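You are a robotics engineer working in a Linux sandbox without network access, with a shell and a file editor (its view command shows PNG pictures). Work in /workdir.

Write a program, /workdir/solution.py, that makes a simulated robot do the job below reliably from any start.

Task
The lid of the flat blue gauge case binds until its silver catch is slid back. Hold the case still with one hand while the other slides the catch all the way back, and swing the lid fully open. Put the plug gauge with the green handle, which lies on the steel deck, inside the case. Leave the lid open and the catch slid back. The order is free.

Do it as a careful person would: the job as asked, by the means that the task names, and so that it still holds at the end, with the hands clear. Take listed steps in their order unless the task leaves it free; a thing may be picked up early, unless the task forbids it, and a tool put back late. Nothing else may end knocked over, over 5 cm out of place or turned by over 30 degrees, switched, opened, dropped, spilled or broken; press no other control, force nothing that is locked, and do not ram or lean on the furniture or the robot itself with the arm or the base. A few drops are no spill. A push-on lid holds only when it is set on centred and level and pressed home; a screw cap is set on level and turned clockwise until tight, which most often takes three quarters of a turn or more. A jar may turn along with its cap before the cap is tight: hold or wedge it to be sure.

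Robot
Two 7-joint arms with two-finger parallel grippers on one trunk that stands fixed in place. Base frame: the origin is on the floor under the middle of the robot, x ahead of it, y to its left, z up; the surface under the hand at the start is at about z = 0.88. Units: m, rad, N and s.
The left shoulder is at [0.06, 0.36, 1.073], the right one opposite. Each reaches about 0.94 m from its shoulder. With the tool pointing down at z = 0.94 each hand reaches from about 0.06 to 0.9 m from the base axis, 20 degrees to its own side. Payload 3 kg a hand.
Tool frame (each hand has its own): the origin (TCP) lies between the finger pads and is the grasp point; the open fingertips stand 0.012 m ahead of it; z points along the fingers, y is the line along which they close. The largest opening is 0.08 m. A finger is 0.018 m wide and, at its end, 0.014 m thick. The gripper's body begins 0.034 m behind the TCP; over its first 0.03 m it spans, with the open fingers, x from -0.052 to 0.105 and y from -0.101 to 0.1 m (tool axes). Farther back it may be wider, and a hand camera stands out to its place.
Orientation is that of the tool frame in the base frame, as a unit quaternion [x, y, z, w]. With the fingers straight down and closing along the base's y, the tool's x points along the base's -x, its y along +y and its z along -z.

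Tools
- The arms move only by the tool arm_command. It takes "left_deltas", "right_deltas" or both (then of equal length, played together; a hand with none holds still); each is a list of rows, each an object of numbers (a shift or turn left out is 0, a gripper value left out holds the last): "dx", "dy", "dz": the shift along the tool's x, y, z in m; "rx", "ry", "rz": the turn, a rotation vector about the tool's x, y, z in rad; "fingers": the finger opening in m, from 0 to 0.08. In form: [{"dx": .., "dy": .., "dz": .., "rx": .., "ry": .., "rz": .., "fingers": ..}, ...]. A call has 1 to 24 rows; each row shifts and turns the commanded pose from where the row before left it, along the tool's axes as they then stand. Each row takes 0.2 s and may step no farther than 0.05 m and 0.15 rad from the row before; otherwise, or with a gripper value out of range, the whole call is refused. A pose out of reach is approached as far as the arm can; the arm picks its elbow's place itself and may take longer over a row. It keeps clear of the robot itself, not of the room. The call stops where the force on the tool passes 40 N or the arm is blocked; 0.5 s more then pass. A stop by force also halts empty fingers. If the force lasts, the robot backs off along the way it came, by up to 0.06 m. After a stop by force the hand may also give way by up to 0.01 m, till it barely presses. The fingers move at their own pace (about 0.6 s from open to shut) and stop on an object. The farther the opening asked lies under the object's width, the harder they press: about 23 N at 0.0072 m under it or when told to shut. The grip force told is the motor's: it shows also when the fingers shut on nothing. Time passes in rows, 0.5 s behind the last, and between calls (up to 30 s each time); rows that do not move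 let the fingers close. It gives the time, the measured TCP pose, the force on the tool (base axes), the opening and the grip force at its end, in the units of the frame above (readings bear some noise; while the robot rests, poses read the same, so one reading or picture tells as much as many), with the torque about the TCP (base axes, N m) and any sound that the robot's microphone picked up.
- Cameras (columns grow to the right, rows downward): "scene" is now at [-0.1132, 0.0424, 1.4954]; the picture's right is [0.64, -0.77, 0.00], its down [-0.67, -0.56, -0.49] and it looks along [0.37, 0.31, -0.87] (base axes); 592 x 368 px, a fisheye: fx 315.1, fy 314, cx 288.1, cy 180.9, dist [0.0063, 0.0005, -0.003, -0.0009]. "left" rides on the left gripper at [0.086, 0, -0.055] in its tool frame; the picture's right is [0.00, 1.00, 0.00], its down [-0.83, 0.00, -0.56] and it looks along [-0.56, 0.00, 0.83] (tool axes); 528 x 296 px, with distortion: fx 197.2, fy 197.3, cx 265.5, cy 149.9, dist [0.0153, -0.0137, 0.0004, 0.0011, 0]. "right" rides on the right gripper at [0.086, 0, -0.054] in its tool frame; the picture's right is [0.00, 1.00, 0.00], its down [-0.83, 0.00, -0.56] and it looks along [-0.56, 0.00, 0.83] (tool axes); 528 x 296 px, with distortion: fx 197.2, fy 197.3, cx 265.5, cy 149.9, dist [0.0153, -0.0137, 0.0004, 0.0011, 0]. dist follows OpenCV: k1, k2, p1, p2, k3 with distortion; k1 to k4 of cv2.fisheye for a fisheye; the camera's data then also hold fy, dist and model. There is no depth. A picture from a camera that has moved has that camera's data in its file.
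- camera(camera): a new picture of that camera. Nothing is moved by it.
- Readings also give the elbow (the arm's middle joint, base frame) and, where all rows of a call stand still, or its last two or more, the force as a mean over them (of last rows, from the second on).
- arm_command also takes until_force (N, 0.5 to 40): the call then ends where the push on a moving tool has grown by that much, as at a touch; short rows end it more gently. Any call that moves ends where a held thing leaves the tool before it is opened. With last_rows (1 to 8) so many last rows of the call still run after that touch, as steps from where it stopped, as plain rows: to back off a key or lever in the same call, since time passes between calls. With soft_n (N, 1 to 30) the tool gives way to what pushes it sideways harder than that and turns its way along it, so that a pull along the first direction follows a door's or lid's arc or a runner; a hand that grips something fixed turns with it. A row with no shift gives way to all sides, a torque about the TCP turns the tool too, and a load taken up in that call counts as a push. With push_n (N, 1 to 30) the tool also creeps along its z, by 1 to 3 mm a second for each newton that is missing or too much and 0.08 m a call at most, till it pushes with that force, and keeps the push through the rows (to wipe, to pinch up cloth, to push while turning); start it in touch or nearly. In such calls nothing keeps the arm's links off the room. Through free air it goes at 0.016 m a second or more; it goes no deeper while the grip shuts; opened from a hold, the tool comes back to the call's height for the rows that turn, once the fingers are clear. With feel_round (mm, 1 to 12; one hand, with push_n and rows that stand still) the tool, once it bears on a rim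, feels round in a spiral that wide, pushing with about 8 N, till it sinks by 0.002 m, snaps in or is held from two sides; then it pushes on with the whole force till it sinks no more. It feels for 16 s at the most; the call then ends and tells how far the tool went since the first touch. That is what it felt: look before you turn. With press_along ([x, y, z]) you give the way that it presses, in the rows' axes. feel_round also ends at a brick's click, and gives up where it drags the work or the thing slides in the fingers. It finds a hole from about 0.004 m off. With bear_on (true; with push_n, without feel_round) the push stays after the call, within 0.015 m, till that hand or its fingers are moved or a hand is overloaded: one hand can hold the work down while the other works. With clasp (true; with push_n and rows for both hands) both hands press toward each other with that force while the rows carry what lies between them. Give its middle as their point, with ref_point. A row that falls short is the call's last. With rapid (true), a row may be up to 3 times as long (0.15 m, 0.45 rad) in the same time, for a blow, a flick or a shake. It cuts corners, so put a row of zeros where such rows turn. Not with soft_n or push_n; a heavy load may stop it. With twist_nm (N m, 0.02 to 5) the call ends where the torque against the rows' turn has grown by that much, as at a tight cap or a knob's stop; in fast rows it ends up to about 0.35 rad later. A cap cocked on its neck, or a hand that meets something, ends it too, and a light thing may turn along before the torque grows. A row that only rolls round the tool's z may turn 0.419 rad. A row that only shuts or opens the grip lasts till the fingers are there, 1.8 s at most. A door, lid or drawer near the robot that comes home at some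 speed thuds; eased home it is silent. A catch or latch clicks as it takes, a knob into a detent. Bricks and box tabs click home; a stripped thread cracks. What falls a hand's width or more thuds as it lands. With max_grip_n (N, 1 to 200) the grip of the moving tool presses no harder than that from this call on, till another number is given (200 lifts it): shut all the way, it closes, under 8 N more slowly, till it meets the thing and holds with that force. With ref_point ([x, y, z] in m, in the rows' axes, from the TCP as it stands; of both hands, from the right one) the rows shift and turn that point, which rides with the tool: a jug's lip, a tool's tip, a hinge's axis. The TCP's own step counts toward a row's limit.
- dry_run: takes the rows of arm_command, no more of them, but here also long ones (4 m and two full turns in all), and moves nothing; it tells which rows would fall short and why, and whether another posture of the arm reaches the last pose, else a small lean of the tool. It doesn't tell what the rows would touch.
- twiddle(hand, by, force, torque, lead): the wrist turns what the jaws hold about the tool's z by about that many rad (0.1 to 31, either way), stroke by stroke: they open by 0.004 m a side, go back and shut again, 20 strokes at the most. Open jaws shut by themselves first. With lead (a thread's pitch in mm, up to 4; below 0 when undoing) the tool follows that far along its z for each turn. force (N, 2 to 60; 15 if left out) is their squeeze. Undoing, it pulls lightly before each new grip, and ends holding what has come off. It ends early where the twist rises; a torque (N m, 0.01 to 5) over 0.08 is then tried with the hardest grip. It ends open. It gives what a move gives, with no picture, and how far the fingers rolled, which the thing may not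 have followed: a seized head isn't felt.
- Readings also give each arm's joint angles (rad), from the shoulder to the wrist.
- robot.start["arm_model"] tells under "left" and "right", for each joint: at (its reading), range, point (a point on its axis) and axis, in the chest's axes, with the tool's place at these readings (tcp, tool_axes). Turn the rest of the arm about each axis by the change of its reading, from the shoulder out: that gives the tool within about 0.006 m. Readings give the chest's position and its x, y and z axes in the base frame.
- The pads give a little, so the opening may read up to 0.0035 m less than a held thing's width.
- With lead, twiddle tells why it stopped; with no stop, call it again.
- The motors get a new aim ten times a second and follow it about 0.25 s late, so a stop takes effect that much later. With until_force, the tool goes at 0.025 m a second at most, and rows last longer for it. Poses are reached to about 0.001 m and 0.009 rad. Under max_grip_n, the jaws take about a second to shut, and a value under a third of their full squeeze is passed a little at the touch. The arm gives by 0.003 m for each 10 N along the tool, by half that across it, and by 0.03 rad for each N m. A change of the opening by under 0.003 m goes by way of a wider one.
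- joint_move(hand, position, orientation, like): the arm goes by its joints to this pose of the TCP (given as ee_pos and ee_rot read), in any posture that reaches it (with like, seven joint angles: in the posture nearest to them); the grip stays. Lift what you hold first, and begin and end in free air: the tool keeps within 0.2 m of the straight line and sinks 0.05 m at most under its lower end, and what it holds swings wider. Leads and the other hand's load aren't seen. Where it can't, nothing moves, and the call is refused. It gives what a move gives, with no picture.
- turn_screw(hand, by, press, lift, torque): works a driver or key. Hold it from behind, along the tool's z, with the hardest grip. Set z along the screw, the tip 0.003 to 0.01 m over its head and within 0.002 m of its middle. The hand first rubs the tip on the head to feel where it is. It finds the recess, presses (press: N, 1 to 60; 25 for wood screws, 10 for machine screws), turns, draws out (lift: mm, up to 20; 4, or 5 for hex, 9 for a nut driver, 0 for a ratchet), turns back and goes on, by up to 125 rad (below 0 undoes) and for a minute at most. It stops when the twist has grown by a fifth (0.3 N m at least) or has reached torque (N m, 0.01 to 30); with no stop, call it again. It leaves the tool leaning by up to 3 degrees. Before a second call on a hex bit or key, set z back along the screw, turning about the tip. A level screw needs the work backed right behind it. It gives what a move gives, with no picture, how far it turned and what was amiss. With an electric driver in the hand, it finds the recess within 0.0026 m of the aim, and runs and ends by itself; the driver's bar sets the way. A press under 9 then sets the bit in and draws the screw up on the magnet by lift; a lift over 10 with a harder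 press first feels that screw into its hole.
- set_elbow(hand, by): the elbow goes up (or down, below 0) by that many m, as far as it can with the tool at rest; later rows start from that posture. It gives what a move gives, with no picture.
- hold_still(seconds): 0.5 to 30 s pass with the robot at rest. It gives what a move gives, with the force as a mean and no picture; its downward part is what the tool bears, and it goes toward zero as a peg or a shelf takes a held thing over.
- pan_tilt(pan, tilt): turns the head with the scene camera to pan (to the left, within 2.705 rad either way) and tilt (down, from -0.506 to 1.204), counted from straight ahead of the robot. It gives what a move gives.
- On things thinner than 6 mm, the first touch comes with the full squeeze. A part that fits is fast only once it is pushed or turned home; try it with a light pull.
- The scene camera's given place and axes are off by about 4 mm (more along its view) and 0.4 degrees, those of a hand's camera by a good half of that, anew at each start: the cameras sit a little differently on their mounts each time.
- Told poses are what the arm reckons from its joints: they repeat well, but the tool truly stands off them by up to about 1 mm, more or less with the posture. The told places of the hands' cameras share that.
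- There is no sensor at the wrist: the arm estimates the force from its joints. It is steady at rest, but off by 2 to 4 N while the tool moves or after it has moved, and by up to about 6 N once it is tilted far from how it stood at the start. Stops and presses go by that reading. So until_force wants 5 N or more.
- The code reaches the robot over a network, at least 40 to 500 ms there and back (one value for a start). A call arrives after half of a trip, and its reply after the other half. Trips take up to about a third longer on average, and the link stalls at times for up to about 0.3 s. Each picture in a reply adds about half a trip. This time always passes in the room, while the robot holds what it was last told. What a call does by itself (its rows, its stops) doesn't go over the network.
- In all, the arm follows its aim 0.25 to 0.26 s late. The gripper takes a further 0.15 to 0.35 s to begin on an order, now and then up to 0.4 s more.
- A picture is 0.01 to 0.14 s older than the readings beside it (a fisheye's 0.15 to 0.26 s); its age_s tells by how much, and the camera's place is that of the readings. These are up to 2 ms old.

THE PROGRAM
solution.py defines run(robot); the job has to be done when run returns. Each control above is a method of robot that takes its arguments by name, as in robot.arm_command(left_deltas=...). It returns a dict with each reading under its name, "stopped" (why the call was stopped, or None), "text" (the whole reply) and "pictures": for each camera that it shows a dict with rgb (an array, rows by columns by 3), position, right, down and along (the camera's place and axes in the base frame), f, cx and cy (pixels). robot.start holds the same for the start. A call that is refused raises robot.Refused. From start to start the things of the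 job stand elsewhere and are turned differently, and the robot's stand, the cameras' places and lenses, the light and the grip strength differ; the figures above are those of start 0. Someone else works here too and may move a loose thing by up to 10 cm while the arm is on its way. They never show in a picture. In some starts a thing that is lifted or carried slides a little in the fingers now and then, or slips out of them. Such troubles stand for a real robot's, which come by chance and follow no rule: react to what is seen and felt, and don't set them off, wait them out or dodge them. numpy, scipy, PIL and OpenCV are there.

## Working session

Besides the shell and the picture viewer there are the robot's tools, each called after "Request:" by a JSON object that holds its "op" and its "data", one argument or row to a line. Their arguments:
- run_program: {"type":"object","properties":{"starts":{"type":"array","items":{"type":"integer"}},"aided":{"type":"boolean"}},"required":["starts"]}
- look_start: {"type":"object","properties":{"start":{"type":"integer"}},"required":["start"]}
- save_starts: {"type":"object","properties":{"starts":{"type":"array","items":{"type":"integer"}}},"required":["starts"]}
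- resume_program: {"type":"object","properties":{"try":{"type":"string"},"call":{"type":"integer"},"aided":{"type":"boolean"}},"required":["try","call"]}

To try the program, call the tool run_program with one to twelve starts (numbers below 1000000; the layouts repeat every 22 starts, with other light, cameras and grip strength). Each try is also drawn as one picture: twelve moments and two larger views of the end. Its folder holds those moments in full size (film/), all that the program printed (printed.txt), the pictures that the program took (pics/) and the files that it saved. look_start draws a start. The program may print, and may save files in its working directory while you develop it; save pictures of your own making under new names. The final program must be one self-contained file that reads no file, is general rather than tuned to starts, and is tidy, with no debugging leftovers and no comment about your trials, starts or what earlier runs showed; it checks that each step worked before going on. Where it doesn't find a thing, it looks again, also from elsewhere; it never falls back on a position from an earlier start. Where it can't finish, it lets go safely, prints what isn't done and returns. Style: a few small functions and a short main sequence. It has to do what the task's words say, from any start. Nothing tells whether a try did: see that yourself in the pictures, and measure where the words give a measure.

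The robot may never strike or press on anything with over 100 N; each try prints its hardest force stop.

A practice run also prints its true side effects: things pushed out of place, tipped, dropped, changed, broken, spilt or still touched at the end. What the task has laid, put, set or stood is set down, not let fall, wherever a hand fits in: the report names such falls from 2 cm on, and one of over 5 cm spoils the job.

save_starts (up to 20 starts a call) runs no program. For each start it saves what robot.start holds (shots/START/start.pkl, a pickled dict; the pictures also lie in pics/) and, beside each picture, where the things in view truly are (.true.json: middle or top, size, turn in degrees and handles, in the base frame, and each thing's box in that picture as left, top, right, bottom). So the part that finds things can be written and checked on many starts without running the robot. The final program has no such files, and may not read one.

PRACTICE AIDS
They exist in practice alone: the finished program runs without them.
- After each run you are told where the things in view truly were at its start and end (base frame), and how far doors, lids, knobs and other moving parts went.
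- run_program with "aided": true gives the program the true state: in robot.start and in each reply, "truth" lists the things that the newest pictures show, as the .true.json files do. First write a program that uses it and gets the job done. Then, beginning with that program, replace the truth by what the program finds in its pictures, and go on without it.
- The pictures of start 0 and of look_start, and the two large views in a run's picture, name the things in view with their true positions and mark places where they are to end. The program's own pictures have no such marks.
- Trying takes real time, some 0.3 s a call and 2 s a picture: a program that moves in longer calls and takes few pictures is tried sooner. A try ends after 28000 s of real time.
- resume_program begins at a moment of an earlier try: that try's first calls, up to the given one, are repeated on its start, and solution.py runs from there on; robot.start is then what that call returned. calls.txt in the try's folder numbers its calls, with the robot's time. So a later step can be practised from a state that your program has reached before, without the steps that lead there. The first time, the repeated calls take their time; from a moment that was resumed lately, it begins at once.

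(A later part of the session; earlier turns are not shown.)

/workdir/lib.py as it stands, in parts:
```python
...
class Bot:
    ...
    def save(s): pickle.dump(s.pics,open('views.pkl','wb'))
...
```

View /workdir/runs/029_start116/film.png

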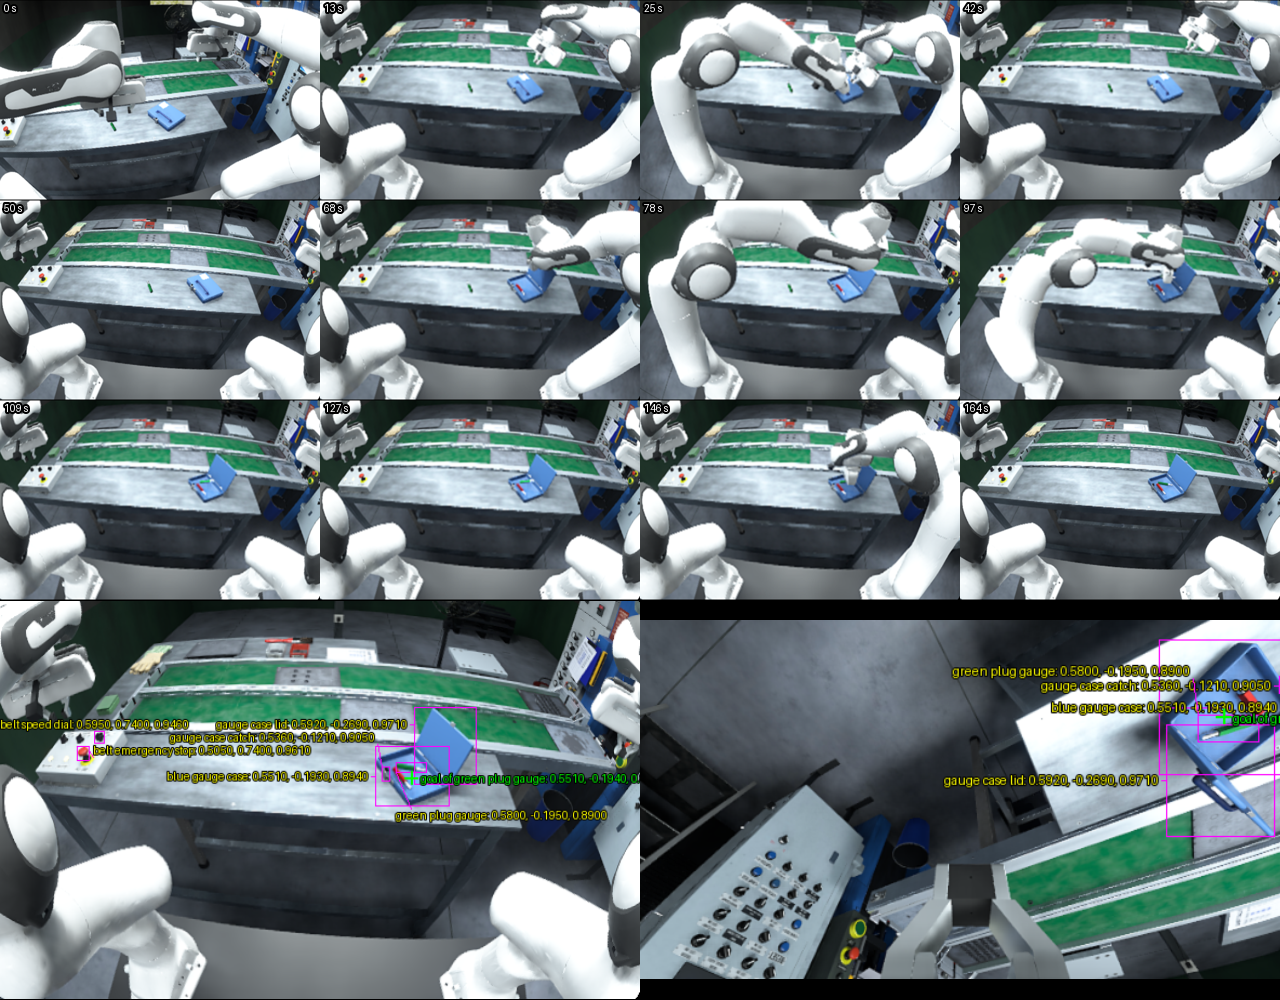

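Request:
{"op": "run_program", "data": {
  "starts": [123,124,125,126,127,128,129,130,131,132,133,144]
}}

```text
start 123: the program ran to its end; ended at 118 s after 66 calls; force stops 0; side effects: none; picture: runs/030_start123/film.png
truly, at the start (base frame, m): blue gauge case middle [0.461, -0.099, 0.894], turned -2.0 degrees; gauge case catch middle [0.531, -0.101, 0.905], slid to 0.0 (shut 0.0, open 0.022); gauge case lid middle [0.462, -0.098, 0.913], turned to -0.0 degrees (shut 0.0, open 105.0); green plug gauge middle [0.528, 0.17, 0.887], turned 168.0 degrees; empty graphite tray middle [0.818, -0.22, 0.883], turned -180.0 degrees
truly, at the end (base frame, m): blue gauge case middle [0.45, -0.103, 0.894], turned -3.0 degrees; gauge case catch middle [0.519, -0.129, 0.905], slid to 0.022 (shut 0.0, open 0.022); gauge case lid middle [0.364, -0.097, 0.971], turned to 105.0 degrees (shut 0.0, open 105.0); green plug gauge middle [0.442, -0.067, 0.89], turned -62.0 degrees; belt emergency stop middle [0.505, 0.64, 0.961], slid to 0.0 (shut 0.0, open 0.008); belt speed dial middle [0.595, 0.64, 0.946], turned to 0.0 degrees (shut -90.0, open 90.0); right lane switch middle [0.595, 0.735, 0.943], turned to 0.0 degrees (shut -45.0, open 45.0)
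truly, parts that move: gauge case catch slides from 0 (shut) to 22 (open) mm: 0 at the start, 0 to 22 on the way, 22 at the end; gauge case lid turns from 0 (shut) to 105 (open) degrees: -0 at the start, -0 to 105 on the way, 105 at the end; belt emergency stop slides from 0 (shut) to 8 (open) mm: 0 at the start, 0 to 0 on the way, 0 at the end; belt speed dial turns from -90 (shut) to 90 (open) degrees: 0 at the start, 0 to 0 on the way, 0 at the end; right lane switch turns from -45 (shut) to 45 (open) degrees: 0 at the start, 0 to 0 on the way, 0 at the end
Done.

start 124: the program ran to its end; ended at 145 s after 80 calls; force stops 0; side effects: none; picture: runs/030_start124/film.png
truly, at the start (base frame, m): blue gauge case middle [0.446, -0.189, 0.894], turned 84.0 degrees; gauge case catch middle [0.453, -0.12, 0.905], slid to 0.0 (shut 0.0, open 0.022); gauge case lid middle [0.445, -0.188, 0.913], turned to -0.0 degrees (shut 0.0, open 105.0); green plug gauge middle [0.472, 0.279, 0.887], turned -165.0 degrees; pressed iron ring middle [0.91, 0.08, 0.888], turned -140.0 degrees; empty graphite tray middle [0.718, -0.22, 0.883], turned -180.0 degrees; pressed iron ring middle [0.95, 0.08, 0.888], turned -160.0 degrees; part-filled graphite tray middle [0.95, 0.03, 0.883], turned -175.0 degrees
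truly, at the end (base frame, m): blue gauge case middle [0.45, -0.194, 0.894], turned 82.0 degrees; gauge case catch middle [0.482, -0.128, 0.905], slid to 0.022 (shut 0.0, open 0.022); gauge case lid middle [0.437, -0.279, 0.972], turned to 104.5 degrees (shut 0.0, open 105.0); green plug gauge middle [0.408, -0.194, 0.89], turned -157.0 degrees; belt emergency stop middle [0.405, 0.64, 0.961], slid to 0.0 (shut 0.0, open 0.008); belt speed dial middle [0.495, 0.64, 0.946], turned to 0.0 degrees (shut -90.0, open 90.0); right lane switch middle [0.495, 0.735, 0.943], turned to 0.0 degrees (shut -45.0, open 45.0); left lane switch middle [0.495, 0.815, 0.943], turned to 0.0 degrees (shut -45.0, open 45.0)
truly, parts that move: gauge case catch slides from 0 (shut) to 22 (open) mm: 0 at the start, 0 to 22 on the way, 22 at the end; gauge case lid turns from 0 (shut) to 105 (open) degrees: -0 at the start, -0 to 104.5 on the way, 104.5 at the end; belt emergency stop slides from 0 (shut) to 8 (open) mm: 0 at the start, 0 to 0 on the way, 0 at the end; belt speed dial turns from -90 (shut) to 90 (open) degrees: 0 at the start, 0 to 0 on the way, 0 at the end; right lane switch turns from -45 (shut) to 45 (open) degrees: 0 at the start, 0 to 0 on the way, 0 at the end; left lane switch turns from -45 (shut) to 45 (open) degrees: 0 at the start, 0 to 0 on the way, 0 at the end
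stow_gauge: the gauge has moved
Done.

start 125: the program ran to its end; ended at 125 s after 67 calls; force stops 0; side effects: none; picture: runs/030_start125/film.png
truly, at the start (base frame, m): blue gauge case middle [0.515, -0.317, 0.894], turned -154.0 degrees; gauge case catch middle [0.452, -0.348, 0.905], slid to 0.0 (shut 0.0, open 0.022); gauge case lid middle [0.514, -0.319, 0.913], turned to -0.0 degrees (shut 0.0, open 105.0); green plug gauge middle [0.5, 0.216, 0.887], turned -62.0 degrees
truly, at the end (base frame, m): blue gauge case middle [0.523, -0.31, 0.894], turned -156.0 degrees; gauge case catch middle [0.45, -0.319, 0.905], slid to 0.022 (shut 0.0, open 0.022); gauge case lid middle [0.602, -0.275, 0.971], turned to 105.0 degrees (shut 0.0, open 105.0); green plug gauge middle [0.517, -0.268, 0.89], turned -96.0 degrees; belt emergency stop middle [0.455, 0.64, 0.961], slid to 0.0 (shut 0.0, open 0.008); belt speed dial middle [0.545, 0.64, 0.946], turned to 0.0 degrees (shut -90.0, open 90.0); right lane switch middle [0.545, 0.735, 0.943], turned to 0.0 degrees (shut -45.0, open 45.0); red plug gauge middle [0.498, -0.322, 0.89], turned -156.0 degrees; left lane switch middle [0.545, 0.815, 0.943], turned to 0.0 degrees (shut -45.0, open 45.0)
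truly, parts that move: gauge case catch slides from 0 (shut) to 22 (open) mm: 0 at the start, 0 to 22 on the way, 22 at the end; gauge case lid turns from 0 (shut) to 105 (open) degrees: -0 at the start, -0 to 105 on the way, 105 at the end; belt emergency stop slides from 0 (shut) to 8 (open) mm: 0 at the start, 0 to 0 on the way, 0 at the end; belt speed dial turns from -90 (shut) to 90 (open) degrees: 0 at the start, 0 to 0 on the way, 0 at the end; right lane switch turns from -45 (shut) to 45 (open) degrees: 0 at the start, 0 to 0 on the way, 0 at the end; left lane switch turns from -45 (shut) to 45 (open) degrees: 0 at the start, 0 to 0 on the way, 0 at the end
Done.

start 126: the program ran to its end; ended at 179 s after 98 calls; force stops 0; side effects: none; picture: runs/030_start126/film.png
truly, at the start (base frame, m): blue gauge case middle [0.479, -0.051, 0.894], turned 23.0 degrees; gauge case catch middle [0.543, -0.023, 0.905], slid to 0.0 (shut 0.0, open 0.022); gauge case lid middle [0.48, -0.05, 0.913], turned to -0.0 degrees (shut 0.0, open 105.0); green plug gauge middle [0.537, 0.216, 0.887], turned 172.0 degrees; empty graphite tray middle [0.718, -0.12, 0.883], turned -180.0 degrees
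truly, at the end (base frame, m): blue gauge case middle [0.476, -0.056, 0.894], turned 21.0 degrees; gauge case catch middle [0.549, -0.051, 0.905], slid to 0.022 (shut 0.0, open 0.022); gauge case lid middle [0.395, -0.086, 0.971], turned to 104.8 degrees (shut 0.0, open 105.0); green plug gauge middle [0.448, -0.02, 0.89], turned -106.0 degrees; belt emergency stop middle [0.405, 0.74, 0.961], slid to 0.0 (shut 0.0, open 0.008); belt speed dial middle [0.495, 0.74, 0.946], turned to 0.0 degrees (shut -90.0, open 90.0); right lane switch middle [0.495, 0.835, 0.943], turned to 0.0 degrees (shut -45.0, open 45.0)
truly, parts that move: gauge case catch slides from 0 (shut) to 22 (open) mm: 0 at the start, 0 to 22 on the way, 22 at the end; gauge case lid turns from 0 (shut) to 105 (open) degrees: -0 at the start, -0 to 104.8 on the way, 104.8 at the end; belt emergency stop slides from 0 (shut) to 8 (open) mm: 0 at the start, 0 to 0 on the way, 0 at the end; belt speed dial turns from -90 (shut) to 90 (open) degrees: 0 at the start, 0 to 0 on the way, 0 at the end; right lane switch turns from -45 (shut) to 45 (open) degrees: 0 at the start, 0 to 0 on the way, 0 at the end
stow_gauge: stopped in row 8 (left hand): the held thing left the tool; the commanded pose is now the measured one
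stow_gauge: the gauge lay in a tight spot
Done.

start 127: the program ran to its end; ended at 136 s after 79 calls; force stops 0; side effects: none; picture: runs/030_start127/film.png
truly, at the start (base frame, m): blue gauge case middle [0.455, -0.123, 0.894], turned -158.0 degrees; gauge case catch middle [0.39, -0.149, 0.905], slid to 0.0 (shut 0.0, open 0.022); gauge case lid middle [0.454, -0.125, 0.913], turned to -0.0 degrees (shut 0.0, open 105.0); green plug gauge middle [0.49, 0.192, 0.887], turned 44.0 degrees; empty graphite tray middle [0.768, -0.22, 0.883], turned -180.0 degrees
truly, at the end (base frame, m): blue gauge case middle [0.463, -0.12, 0.894], turned -160.0 degrees; gauge case catch middle [0.389, -0.123, 0.905], slid to 0.022 (shut 0.0, open 0.022); gauge case lid middle [0.544, -0.092, 0.971], turned to 105.0 degrees (shut 0.0, open 105.0); green plug gauge middle [0.458, -0.083, 0.89], turned 79.0 degrees; belt emergency stop middle [0.455, 0.64, 0.961], slid to 0.0 (shut 0.0, open 0.008); belt speed dial middle [0.545, 0.64, 0.946], turned to 0.0 degrees (shut -90.0, open 90.0); right lane switch middle [0.545, 0.735, 0.943], turned to 0.0 degrees (shut -45.0, open 45.0); left lane switch middle [0.545, 0.815, 0.943], turned to 0.0 degrees (shut -45.0, open 45.0)
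truly, parts that move: gauge case catch slides from 0 (shut) to 22 (open) mm: 0 at the start, 0 to 22 on the way, 22 at the end; gauge case lid turns from 0 (shut) to 105 (open) degrees: -0 at the start, -0 to 105 on the way, 105 at the end; belt emergency stop slides from 0 (shut) to 8 (open) mm: 0 at the start, 0 to 0 on the way, 0 at the end; belt speed dial turns from -90 (shut) to 90 (open) degrees: 0 at the start, 0 to 0 on the way, 0 at the end; right lane switch turns from -45 (shut) to 45 (open) degrees: 0 at the start, 0 to 0 on the way, 0 at the end; left lane switch turns from -45 (shut) to 45 (open) degrees: 0 at the start, 0 to 0 on the way, 0 at the end
stow_gauge: the gauge has moved
Done.

start 128: the program ran to its end; ended at 126 s after 66 calls; force stops 0; side effects: none; picture: runs/030_start128/film.png
truly, at the start (base frame, m): blue gauge case middle [0.451, -0.104, 0.894], turned 83.0 degrees; gauge case catch middle [0.46, -0.035, 0.905], slid to 0.0 (shut 0.0, open 0.022); gauge case lid middle [0.45, -0.103, 0.913], turned to -0.0 degrees (shut 0.0, open 105.0); green plug gauge middle [0.49, 0.044, 0.887], turned 54.0 degrees; pressed iron ring middle [0.91, 0.13, 0.888], turned -140.0 degrees; pressed iron ring middle [0.91, 0.08, 0.888], turned -80.0 degrees; empty graphite tray middle [0.718, -0.17, 0.883], turned -180.0 degrees; part-filled graphite tray middle [0.95, 0.08, 0.883], turned -175.0 degrees
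truly, at the end (base frame, m): blue gauge case middle [0.453, -0.112, 0.894], turned 81.0 degrees; gauge case catch middle [0.486, -0.047, 0.905], slid to 0.022 (shut 0.0, open 0.022); gauge case lid middle [0.439, -0.197, 0.971], turned to 104.9 degrees (shut 0.0, open 105.0); green plug gauge middle [0.415, -0.116, 0.89], turned -159.0 degrees; belt emergency stop middle [0.405, 0.69, 0.961], slid to 0.0 (shut 0.0, open 0.008); belt speed dial middle [0.495, 0.69, 0.946], turned to 0.0 degrees (shut -90.0, open 90.0); right lane switch middle [0.495, 0.785, 0.943], turned to 0.0 degrees (shut -45.0, open 45.0); left lane switch middle [0.495, 0.865, 0.943], turned to 0.0 degrees (shut -45.0, open 45.0)
truly, parts that move: gauge case catch slides from 0 (shut) to 22 (open) mm: 0 at the start, 0 to 22 on the way, 22 at the end; gauge case lid turns from 0 (shut) to 105 (open) degrees: -0 at the start, -0 to 104.9 on the way, 104.9 at the end; belt emergency stop slides from 0 (shut) to 8 (open) mm: 0 at the start, 0 to 0 on the way, 0 at the end; belt speed dial turns from -90 (shut) to 90 (open) degrees: 0 at the start, 0 to 0 on the way, 0 at the end; right lane switch turns from -45 (shut) to 45 (open) degrees: 0 at the start, 0 to 0 on the way, 0 at the end; left lane switch turns from -45 (shut) to 45 (open) degrees: 0 at the start, 0 to 0 on the way, 0 at the end
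Done.

start 129: the program ran to its end; ended at 131 s after 67 calls; force stops 0; side effects: none; picture: runs/030_start129/film.png
truly, at the start (base frame, m): blue gauge case middle [0.415, -0.223, 0.894], turned -4.0 degrees; gauge case catch middle [0.485, -0.228, 0.905], slid to 0.0 (shut 0.0, open 0.022); gauge case lid middle [0.416, -0.222, 0.913], turned to -0.0 degrees (shut 0.0, open 105.0); green plug gauge middle [0.417, 0.256, 0.887], turned 9.0 degrees; empty graphite tray middle [0.768, -0.22, 0.883], turned -180.0 degrees
truly, at the end (base frame, m): blue gauge case middle [0.407, -0.227, 0.894], turned -7.0 degrees; gauge case catch middle [0.474, -0.257, 0.905], slid to 0.022 (shut 0.0, open 0.022); gauge case lid middle [0.321, -0.216, 0.971], turned to 104.9 degrees (shut 0.0, open 105.0); green plug gauge middle [0.401, -0.19, 0.89], turned 114.0 degrees; belt emergency stop middle [0.455, 0.64, 0.961], slid to 0.0 (shut 0.0, open 0.008); belt speed dial middle [0.545, 0.64, 0.946], turned to 0.0 degrees (shut -90.0, open 90.0); right lane switch middle [0.545, 0.735, 0.943], turned to 0.0 degrees (shut -45.0, open 45.0); left lane switch middle [0.545, 0.815, 0.943], turned to 0.0 degrees (shut -45.0, open 45.0)
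truly, parts that move: gauge case catch slides from 0 (shut) to 22 (open) mm: 0 at the start, 0 to 22 on the way, 22 at the end; gauge case lid turns from 0 (shut) to 105 (open) degrees: -0 at the start, -0 to 104.9 on the way, 104.9 at the end; belt emergency stop slides from 0 (shut) to 8 (open) mm: 0 at the start, 0 to 0 on the way, 0 at the end; belt speed dial turns from -90 (shut) to 90 (open) degrees: 0 at the start, 0 to 0 on the way, 0 at the end; right lane switch turns from -45 (shut) to 45 (open) degrees: 0 at the start, 0 to 0 on the way, 0 at the end; left lane switch turns from -45 (shut) to 45 (open) degrees: 0 at the start, 0 to 0 on the way, 0 at the end
Done.

start 130: the program ran to its end; ended at 173 s after 97 calls; force stops 0; side effects: none; picture: runs/030_start130/film.png
truly, at the start (base frame, m): blue gauge case middle [0.444, -0.129, 0.894], turned 178.0 degrees; gauge case catch middle [0.374, -0.126, 0.905], slid to 0.0 (shut 0.0, open 0.022); gauge case lid middle [0.443, -0.13, 0.913], turned to -0.0 degrees (shut 0.0, open 105.0); green plug gauge middle [0.47, 0.136, 0.887], turned -138.0 degrees; empty graphite tray middle [0.718, -0.22, 0.883], turned -180.0 degrees
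truly, at the end (base frame, m): blue gauge case middle [0.447, -0.127, 0.894], turned 174.0 degrees; gauge case catch middle [0.379, -0.098, 0.905], slid to 0.022 (shut 0.0, open 0.022); gauge case lid middle [0.533, -0.136, 0.971], turned to 105.0 degrees (shut 0.0, open 105.0); green plug gauge middle [0.463, -0.09, 0.89], turned 171.0 degrees; belt emergency stop middle [0.405, 0.64, 0.961], slid to 0.0 (shut 0.0, open 0.008); belt speed dial middle [0.495, 0.64, 0.946], turned to 0.0 degrees (shut -90.0, open 90.0); right lane switch middle [0.495, 0.735, 0.943], turned to 0.0 degrees (shut -45.0, open 45.0); left lane switch middle [0.495, 0.815, 0.943], turned to 0.0 degrees (shut -45.0, open 45.0)
truly, parts that move: gauge case catch slides from 0 (shut) to 22 (open) mm: 0 at the start, 0 to 22 on the way, 22 at the end; gauge case lid turns from 0 (shut) to 105 (open) degrees: -0 at the start, -0 to 105 on the way, 105 at the end; belt emergency stop slides from 0 (shut) to 8 (open) mm: 0 at the start, 0 to 0 on the way, 0 at the end; belt speed dial turns from -90 (shut) to 90 (open) degrees: 0 at the start, 0 to 0 on the way, 0 at the end; right lane switch turns from -45 (shut) to 45 (open) degrees: 0 at the start, 0 to 0 on the way, 0 at the end; left lane switch turns from -45 (shut) to 45 (open) degrees: 0 at the start, 0 to 0 on the way, 0 at the end
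stow_gauge: stopped in row 9 (left hand): the held thing left the tool; the commanded pose is now the measured one
stow_gauge: the gauge has moved
Done.

start 131: the program ran to its end; ended at 132 s after 66 calls; force stops 0; side effects: none; picture: runs/030_start131/film.png
truly, at the start (base frame, m): blue gauge case middle [0.535, -0.328, 0.894], turned 82.0 degrees; gauge case catch middle [0.544, -0.259, 0.905], slid to 0.0 (shut 0.0, open 0.022); gauge case lid middle [0.535, -0.327, 0.913], turned to -0.0 degrees (shut 0.0, open 105.0); green plug gauge middle [0.478, 0.025, 0.887], turned -170.0 degrees
truly, at the end (base frame, m): blue gauge case middle [0.538, -0.334, 0.894], turned 81.0 degrees; gauge case catch middle [0.571, -0.269, 0.905], slid to 0.022 (shut 0.0, open 0.022); gauge case lid middle [0.523, -0.419, 0.971], turned to 105.0 degrees (shut 0.0, open 105.0); green plug gauge middle [0.493, -0.331, 0.89], turned 21.0 degrees; belt emergency stop middle [0.455, 0.69, 0.961], slid to 0.0 (shut 0.0, open 0.008); belt speed dial middle [0.545, 0.69, 0.946], turned to 0.0 degrees (shut -90.0, open 90.0); right lane switch middle [0.545, 0.785, 0.943], turned to 0.0 degrees (shut -45.0, open 45.0)
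truly, parts that move: gauge case catch slides from 0 (shut) to 22 (open) mm: 0 at the start, 0 to 22 on the way, 22 at the end; gauge case lid turns from 0 (shut) to 105 (open) degrees: -0 at the start, -0 to 105 on the way, 105 at the end; belt emergency stop slides from 0 (shut) to 8 (open) mm: 0 at the start, 0 to 0 on the way, 0 at the end; belt speed dial turns from -90 (shut) to 90 (open) degrees: 0 at the start, 0 to 0 on the way, 0 at the end; right lane switch turns from -45 (shut) to 45 (open) degrees: 0 at the start, 0 to 0 on the way, 0 at the end
Done.

start 132: the program ran to its end; ended at 161 s after 80 calls; force stops 0; side effects: none; picture: runs/030_start132/film.png
truly, at the start (base frame, m): blue gauge case middle [0.465, 0.109, 0.894], turned -106.0 degrees; gauge case catch middle [0.446, 0.042, 0.905], slid to 0.0 (shut 0.0, open 0.022); gauge case lid middle [0.465, 0.108, 0.913], turned to -0.0 degrees (shut 0.0, open 105.0); green plug gauge middle [0.534, 0.398, 0.887], turned 35.0 degrees; belt emergency stop middle [0.455, 0.69, 0.961], slid to 0.0 (shut 0.0, open 0.008); belt speed dial middle [0.545, 0.69, 0.946], turned to 0.0 degrees (shut -90.0, open 90.0); empty graphite tray middle [0.768, -0.17, 0.883], turned -180.0 degrees
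truly, at the end (base frame, m): blue gauge case middle [0.467, 0.119, 0.894], turned -107.0 degrees; gauge case catch middle [0.426, 0.058, 0.905], slid to 0.022 (shut 0.0, open 0.022); gauge case lid middle [0.492, 0.201, 0.971], turned to 105.0 degrees (shut 0.0, open 105.0); green plug gauge middle [0.504, 0.117, 0.89], turned -166.0 degrees; belt emergency stop middle [0.455, 0.69, 0.961], slid to 0.0 (shut 0.0, open 0.008); belt speed dial middle [0.545, 0.69, 0.946], turned to 0.0 degrees (shut -90.0, open 90.0); right lane switch middle [0.545, 0.785, 0.943], turned to 0.0 degrees (shut -45.0, open 45.0)
truly, parts that move: gauge case catch slides from 0 (shut) to 22 (open) mm: 0 at the start, 0 to 22 on the way, 22 at the end; gauge case lid turns from 0 (shut) to 105 (open) degrees: -0 at the start, -0 to 105 on the way, 105 at the end; belt emergency stop slides from 0 (shut) to 8 (open) mm: 0 at the start, 0 to 0 on the way, 0 at the end; belt speed dial turns from -90 (shut) to 90 (open) degrees: 0 at the start, 0 to 0 on the way, 0 at the end; right lane switch turns from -45 (shut) to 45 (open) degrees: 0 at the start, 0 to 0 on the way, 0 at the end; left lane switch turns from -45 (shut) to 45 (open) degrees: 0 at the start, 0 to 0 on the way, 0 at the end
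stow_gauge: the gauge has moved
Done.

start 133: the program ran to its end; ended at 192 s after 98 calls; force stops 0; side effects: none; picture: runs/030_start133/film.png
truly, at the start (base frame, m): blue gauge case middle [0.522, -0.135, 0.894], turned 8.0 degrees; gauge case catch middle [0.591, -0.126, 0.905], slid to 0.0 (shut 0.0, open 0.022); gauge case lid middle [0.523, -0.134, 0.913], turned to -0.0 degrees (shut 0.0, open 105.0); green plug gauge middle [0.619, 0.474, 0.887], turned -171.0 degrees; empty graphite tray middle [0.768, -0.12, 0.883], turned -180.0 degrees; pressed iron ring middle [0.96, 0.18, 0.888], turned -140.0 degrees; pressed iron ring middle [0.96, 0.13, 0.888], turned -80.0 degrees
truly, at the end (base frame, m): blue gauge case middle [0.512, -0.137, 0.894], turned 7.0 degrees; gauge case catch middle [0.584, -0.151, 0.905], slid to 0.022 (shut 0.0, open 0.022); gauge case lid middle [0.426, -0.146, 0.972], turned to 104.4 degrees (shut 0.0, open 105.0); green plug gauge middle [0.496, -0.101, 0.89], turned -52.0 degrees; belt emergency stop middle [0.455, 0.74, 0.961], slid to 0.0 (shut 0.0, open 0.008); belt speed dial middle [0.545, 0.74, 0.946], turned to 0.0 degrees (shut -90.0, open 90.0); right lane switch middle [0.545, 0.835, 0.943], turned to 0.0 degrees (shut -45.0, open 45.0)
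truly, parts that move: gauge case catch slides from 0 (shut) to 22 (open) mm: 0 at the start, 0 to 22 on the way, 22 at the end; gauge case lid turns from 0 (shut) to 105 (open) degrees: -0 at the start, -0 to 104.4 on the way, 104.4 at the end; belt emergency stop slides from 0 (shut) to 8 (open) mm: 0 at the start, 0 to 0 on the way, 0 at the end; belt speed dial turns from -90 (shut) to 90 (open) degrees: 0 at the start, 0 to 0 on the way, 0 at the end; right lane switch turns from -45 (shut) to 45 (open) degrees: 0 at the start, 0 to 0 on the way, 0 at the end; left lane switch turns from -45 (shut) to 45 (open) degrees: 0 at the start, 0 to 0 on the way, 0 at the end
free_gauge: the gauge lay in a tight spot
stow_gauge: stopped in row 18 (left hand): the held thing left the tool; the commanded pose is now the measured one
Done.

start 144: the program ran to its end; ended at 213 s after 117 calls; force stops 0; side effects: none; picture: runs/030_start144/film.png
truly, at the start (base frame, m): blue gauge case middle [0.436, -0.38, 0.894], turned 135.0 degrees; gauge case catch middle [0.387, -0.331, 0.905], slid to 0.0 (shut 0.0, open 0.022); gauge case lid middle [0.435, -0.38, 0.913], turned to -0.0 degrees (shut 0.0, open 105.0); green plug gauge middle [0.39, -0.002, 0.887], turned -77.0 degrees; empty graphite tray middle [0.768, -0.17, 0.883], turned -180.0 degrees
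truly, at the end (base frame, m): blue gauge case middle [0.443, -0.386, 0.894], turned 134.0 degrees; gauge case catch middle [0.41, -0.32, 0.905], slid to 0.022 (shut 0.0, open 0.022); gauge case lid middle [0.503, -0.448, 0.971], turned to 104.7 degrees (shut 0.0, open 105.0); green plug gauge middle [0.469, -0.382, 0.89], turned -88.0 degrees; belt emergency stop middle [0.455, 0.69, 0.961], slid to 0.0 (shut 0.0, open 0.008); belt speed dial middle [0.545, 0.69, 0.946], turned to 0.0 degrees (shut -90.0, open 90.0); red plug gauge middle [0.424, -0.366, 0.89], turned 134.0 degrees; right lane switch middle [0.545, 0.785, 0.943], turned to 0.0 degrees (shut -45.0, open 45.0)
truly, parts that move: gauge case catch slides from 0 (shut) to 22 (open) mm: 0 at the start, 0 to 22 on the way, 22 at the end; gauge case lid turns from 0 (shut) to 105 (open) degrees: -0 at the start, -0 to 104.7 on the way, 104.7 at the end; belt emergency stop slides from 0 (shut) to 8 (open) mm: 0 at the start, 0 to 0 on the way, 0 at the end; belt speed dial turns from -90 (shut) to 90 (open) degrees: 0 at the start, 0 to 0 on the way, 0 at the end; right lane switch turns from -45 (shut) to 45 (open) degrees: 0 at the start, 0 to 0 on the way, 0 at the end
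stow_gauge: stopped in row 20 (right hand): the held thing left the tool; the commanded pose is now the measured one
stow_gauge: the gauge has moved
stow_gauge: the gauge does not lie wholly in the case
Done.
```

```bash
cd /workdir; python - <<'EOF'
from PIL import Image, ImageDraw
import glob
runs=['029_start114','029_start116','029_start122']+[f'030_start{s}' for s in (123,124,125,126,127,128,129,130,131,132,133,144)]
W,H=330,296
sheet=Image.new('RGB',(5*W,3*H))
for i,r in enumerate(runs):
    f=sorted(glob.glob(f'runs/{r}/pics/*.png'))[-1]
    im=Image.open(f).convert('RGB'); w,h=im.size
    im=im.crop((w//2-110,h//2-99,w//2+110,h//2+99)).resize((W,H),Image.LANCZOS)
    ImageDraw.Draw(im).text((4,4),r+' '+f.split('/')[-1],fill=(255,255,0))
    sheet.paste(im,(i%5*W,i//5*H))
sheet.save('pics/ends_030.png')
EOF
```

```text
(no output)
```

View /workdir/pics/ends_030.png

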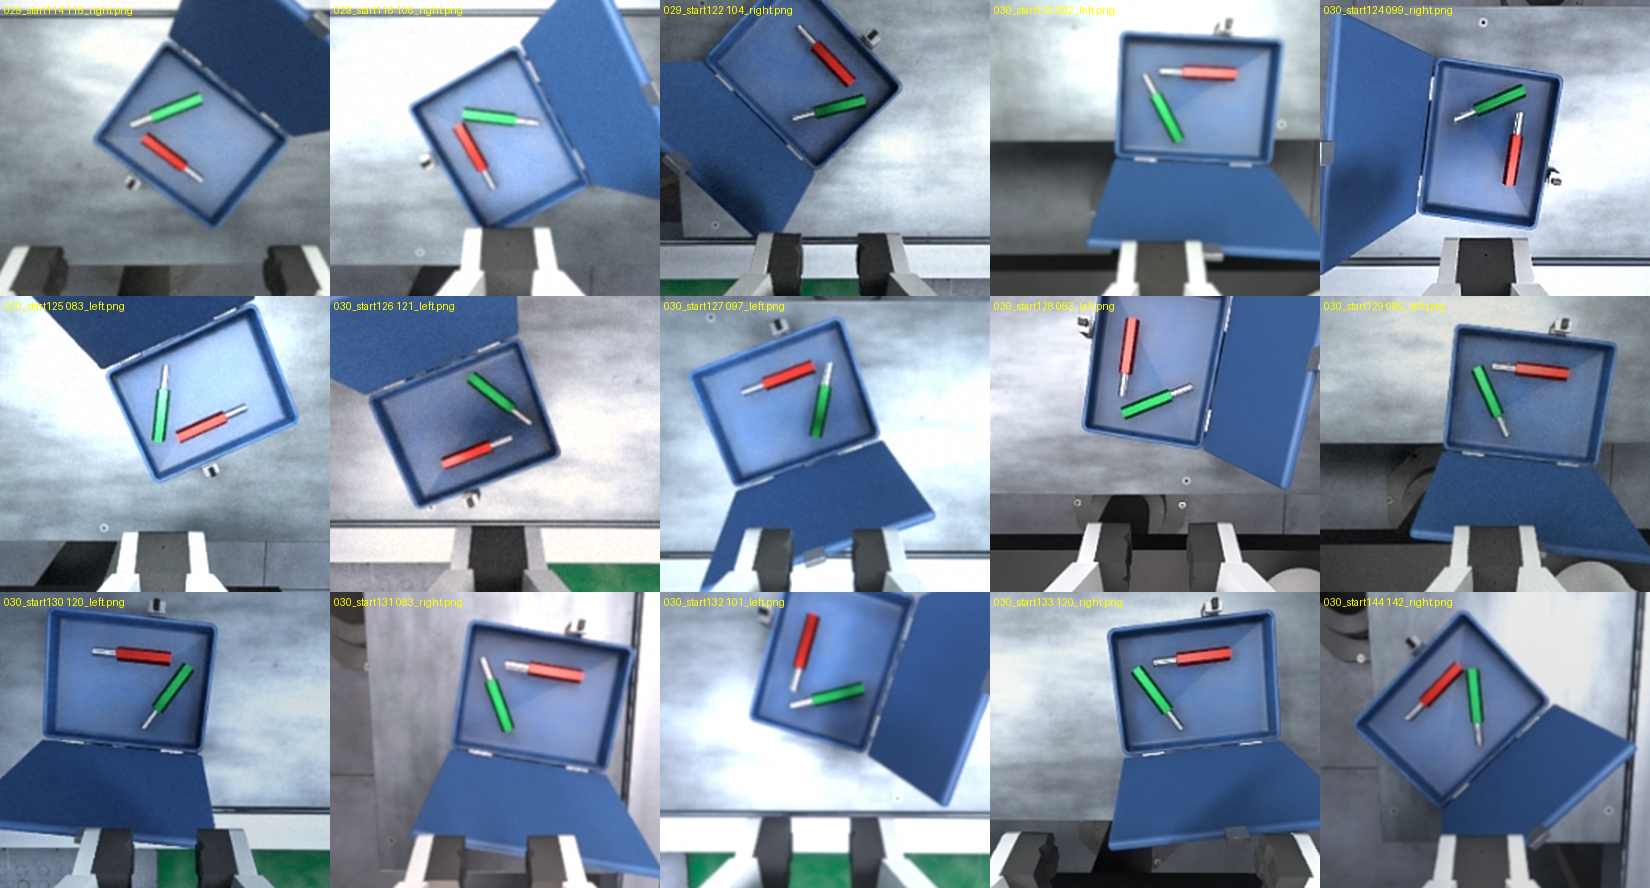

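View /workdir/runs/030_start144/film.png

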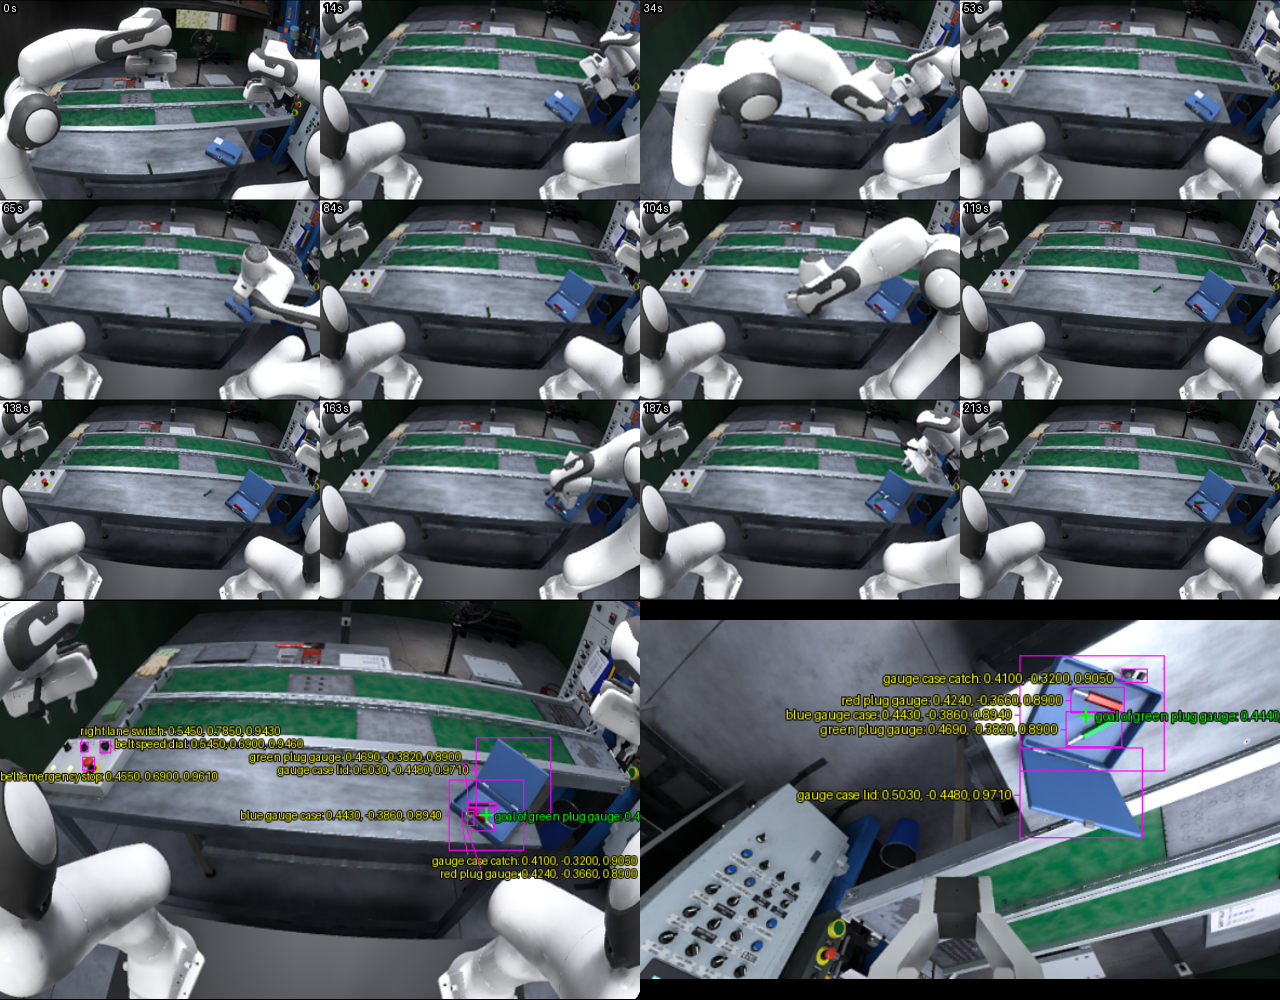

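```bash
cd /workdir; python - <<'EOF'
from PIL import Image, ImageDraw
import glob
W,H=330,296
sheet=Image.new('RGB',(5*W,2*H))
for j,r in enumerate(['029_start116','030_start144']):
    fs=[f for f in sorted(glob.glob(f'runs/{r}/pics/*.png')) if 'scene' not in f][-5:]
    for i,f in enumerate(fs):
        im=Image.open(f).convert('RGB'); w,h=im.size
        im=im.crop((w//2-130,h//2-100,w//2+130,h//2+133)).resize((W,H),Image.LANCZOS)
        ImageDraw.Draw(im).text((4,4),r+' '+f.split('/')[-1],fill=(255,255,0))
        sheet.paste(im,(i*W,j*H))
sheet.save('pics/corr_030.png')
EOF
```

```text
(no output)
```

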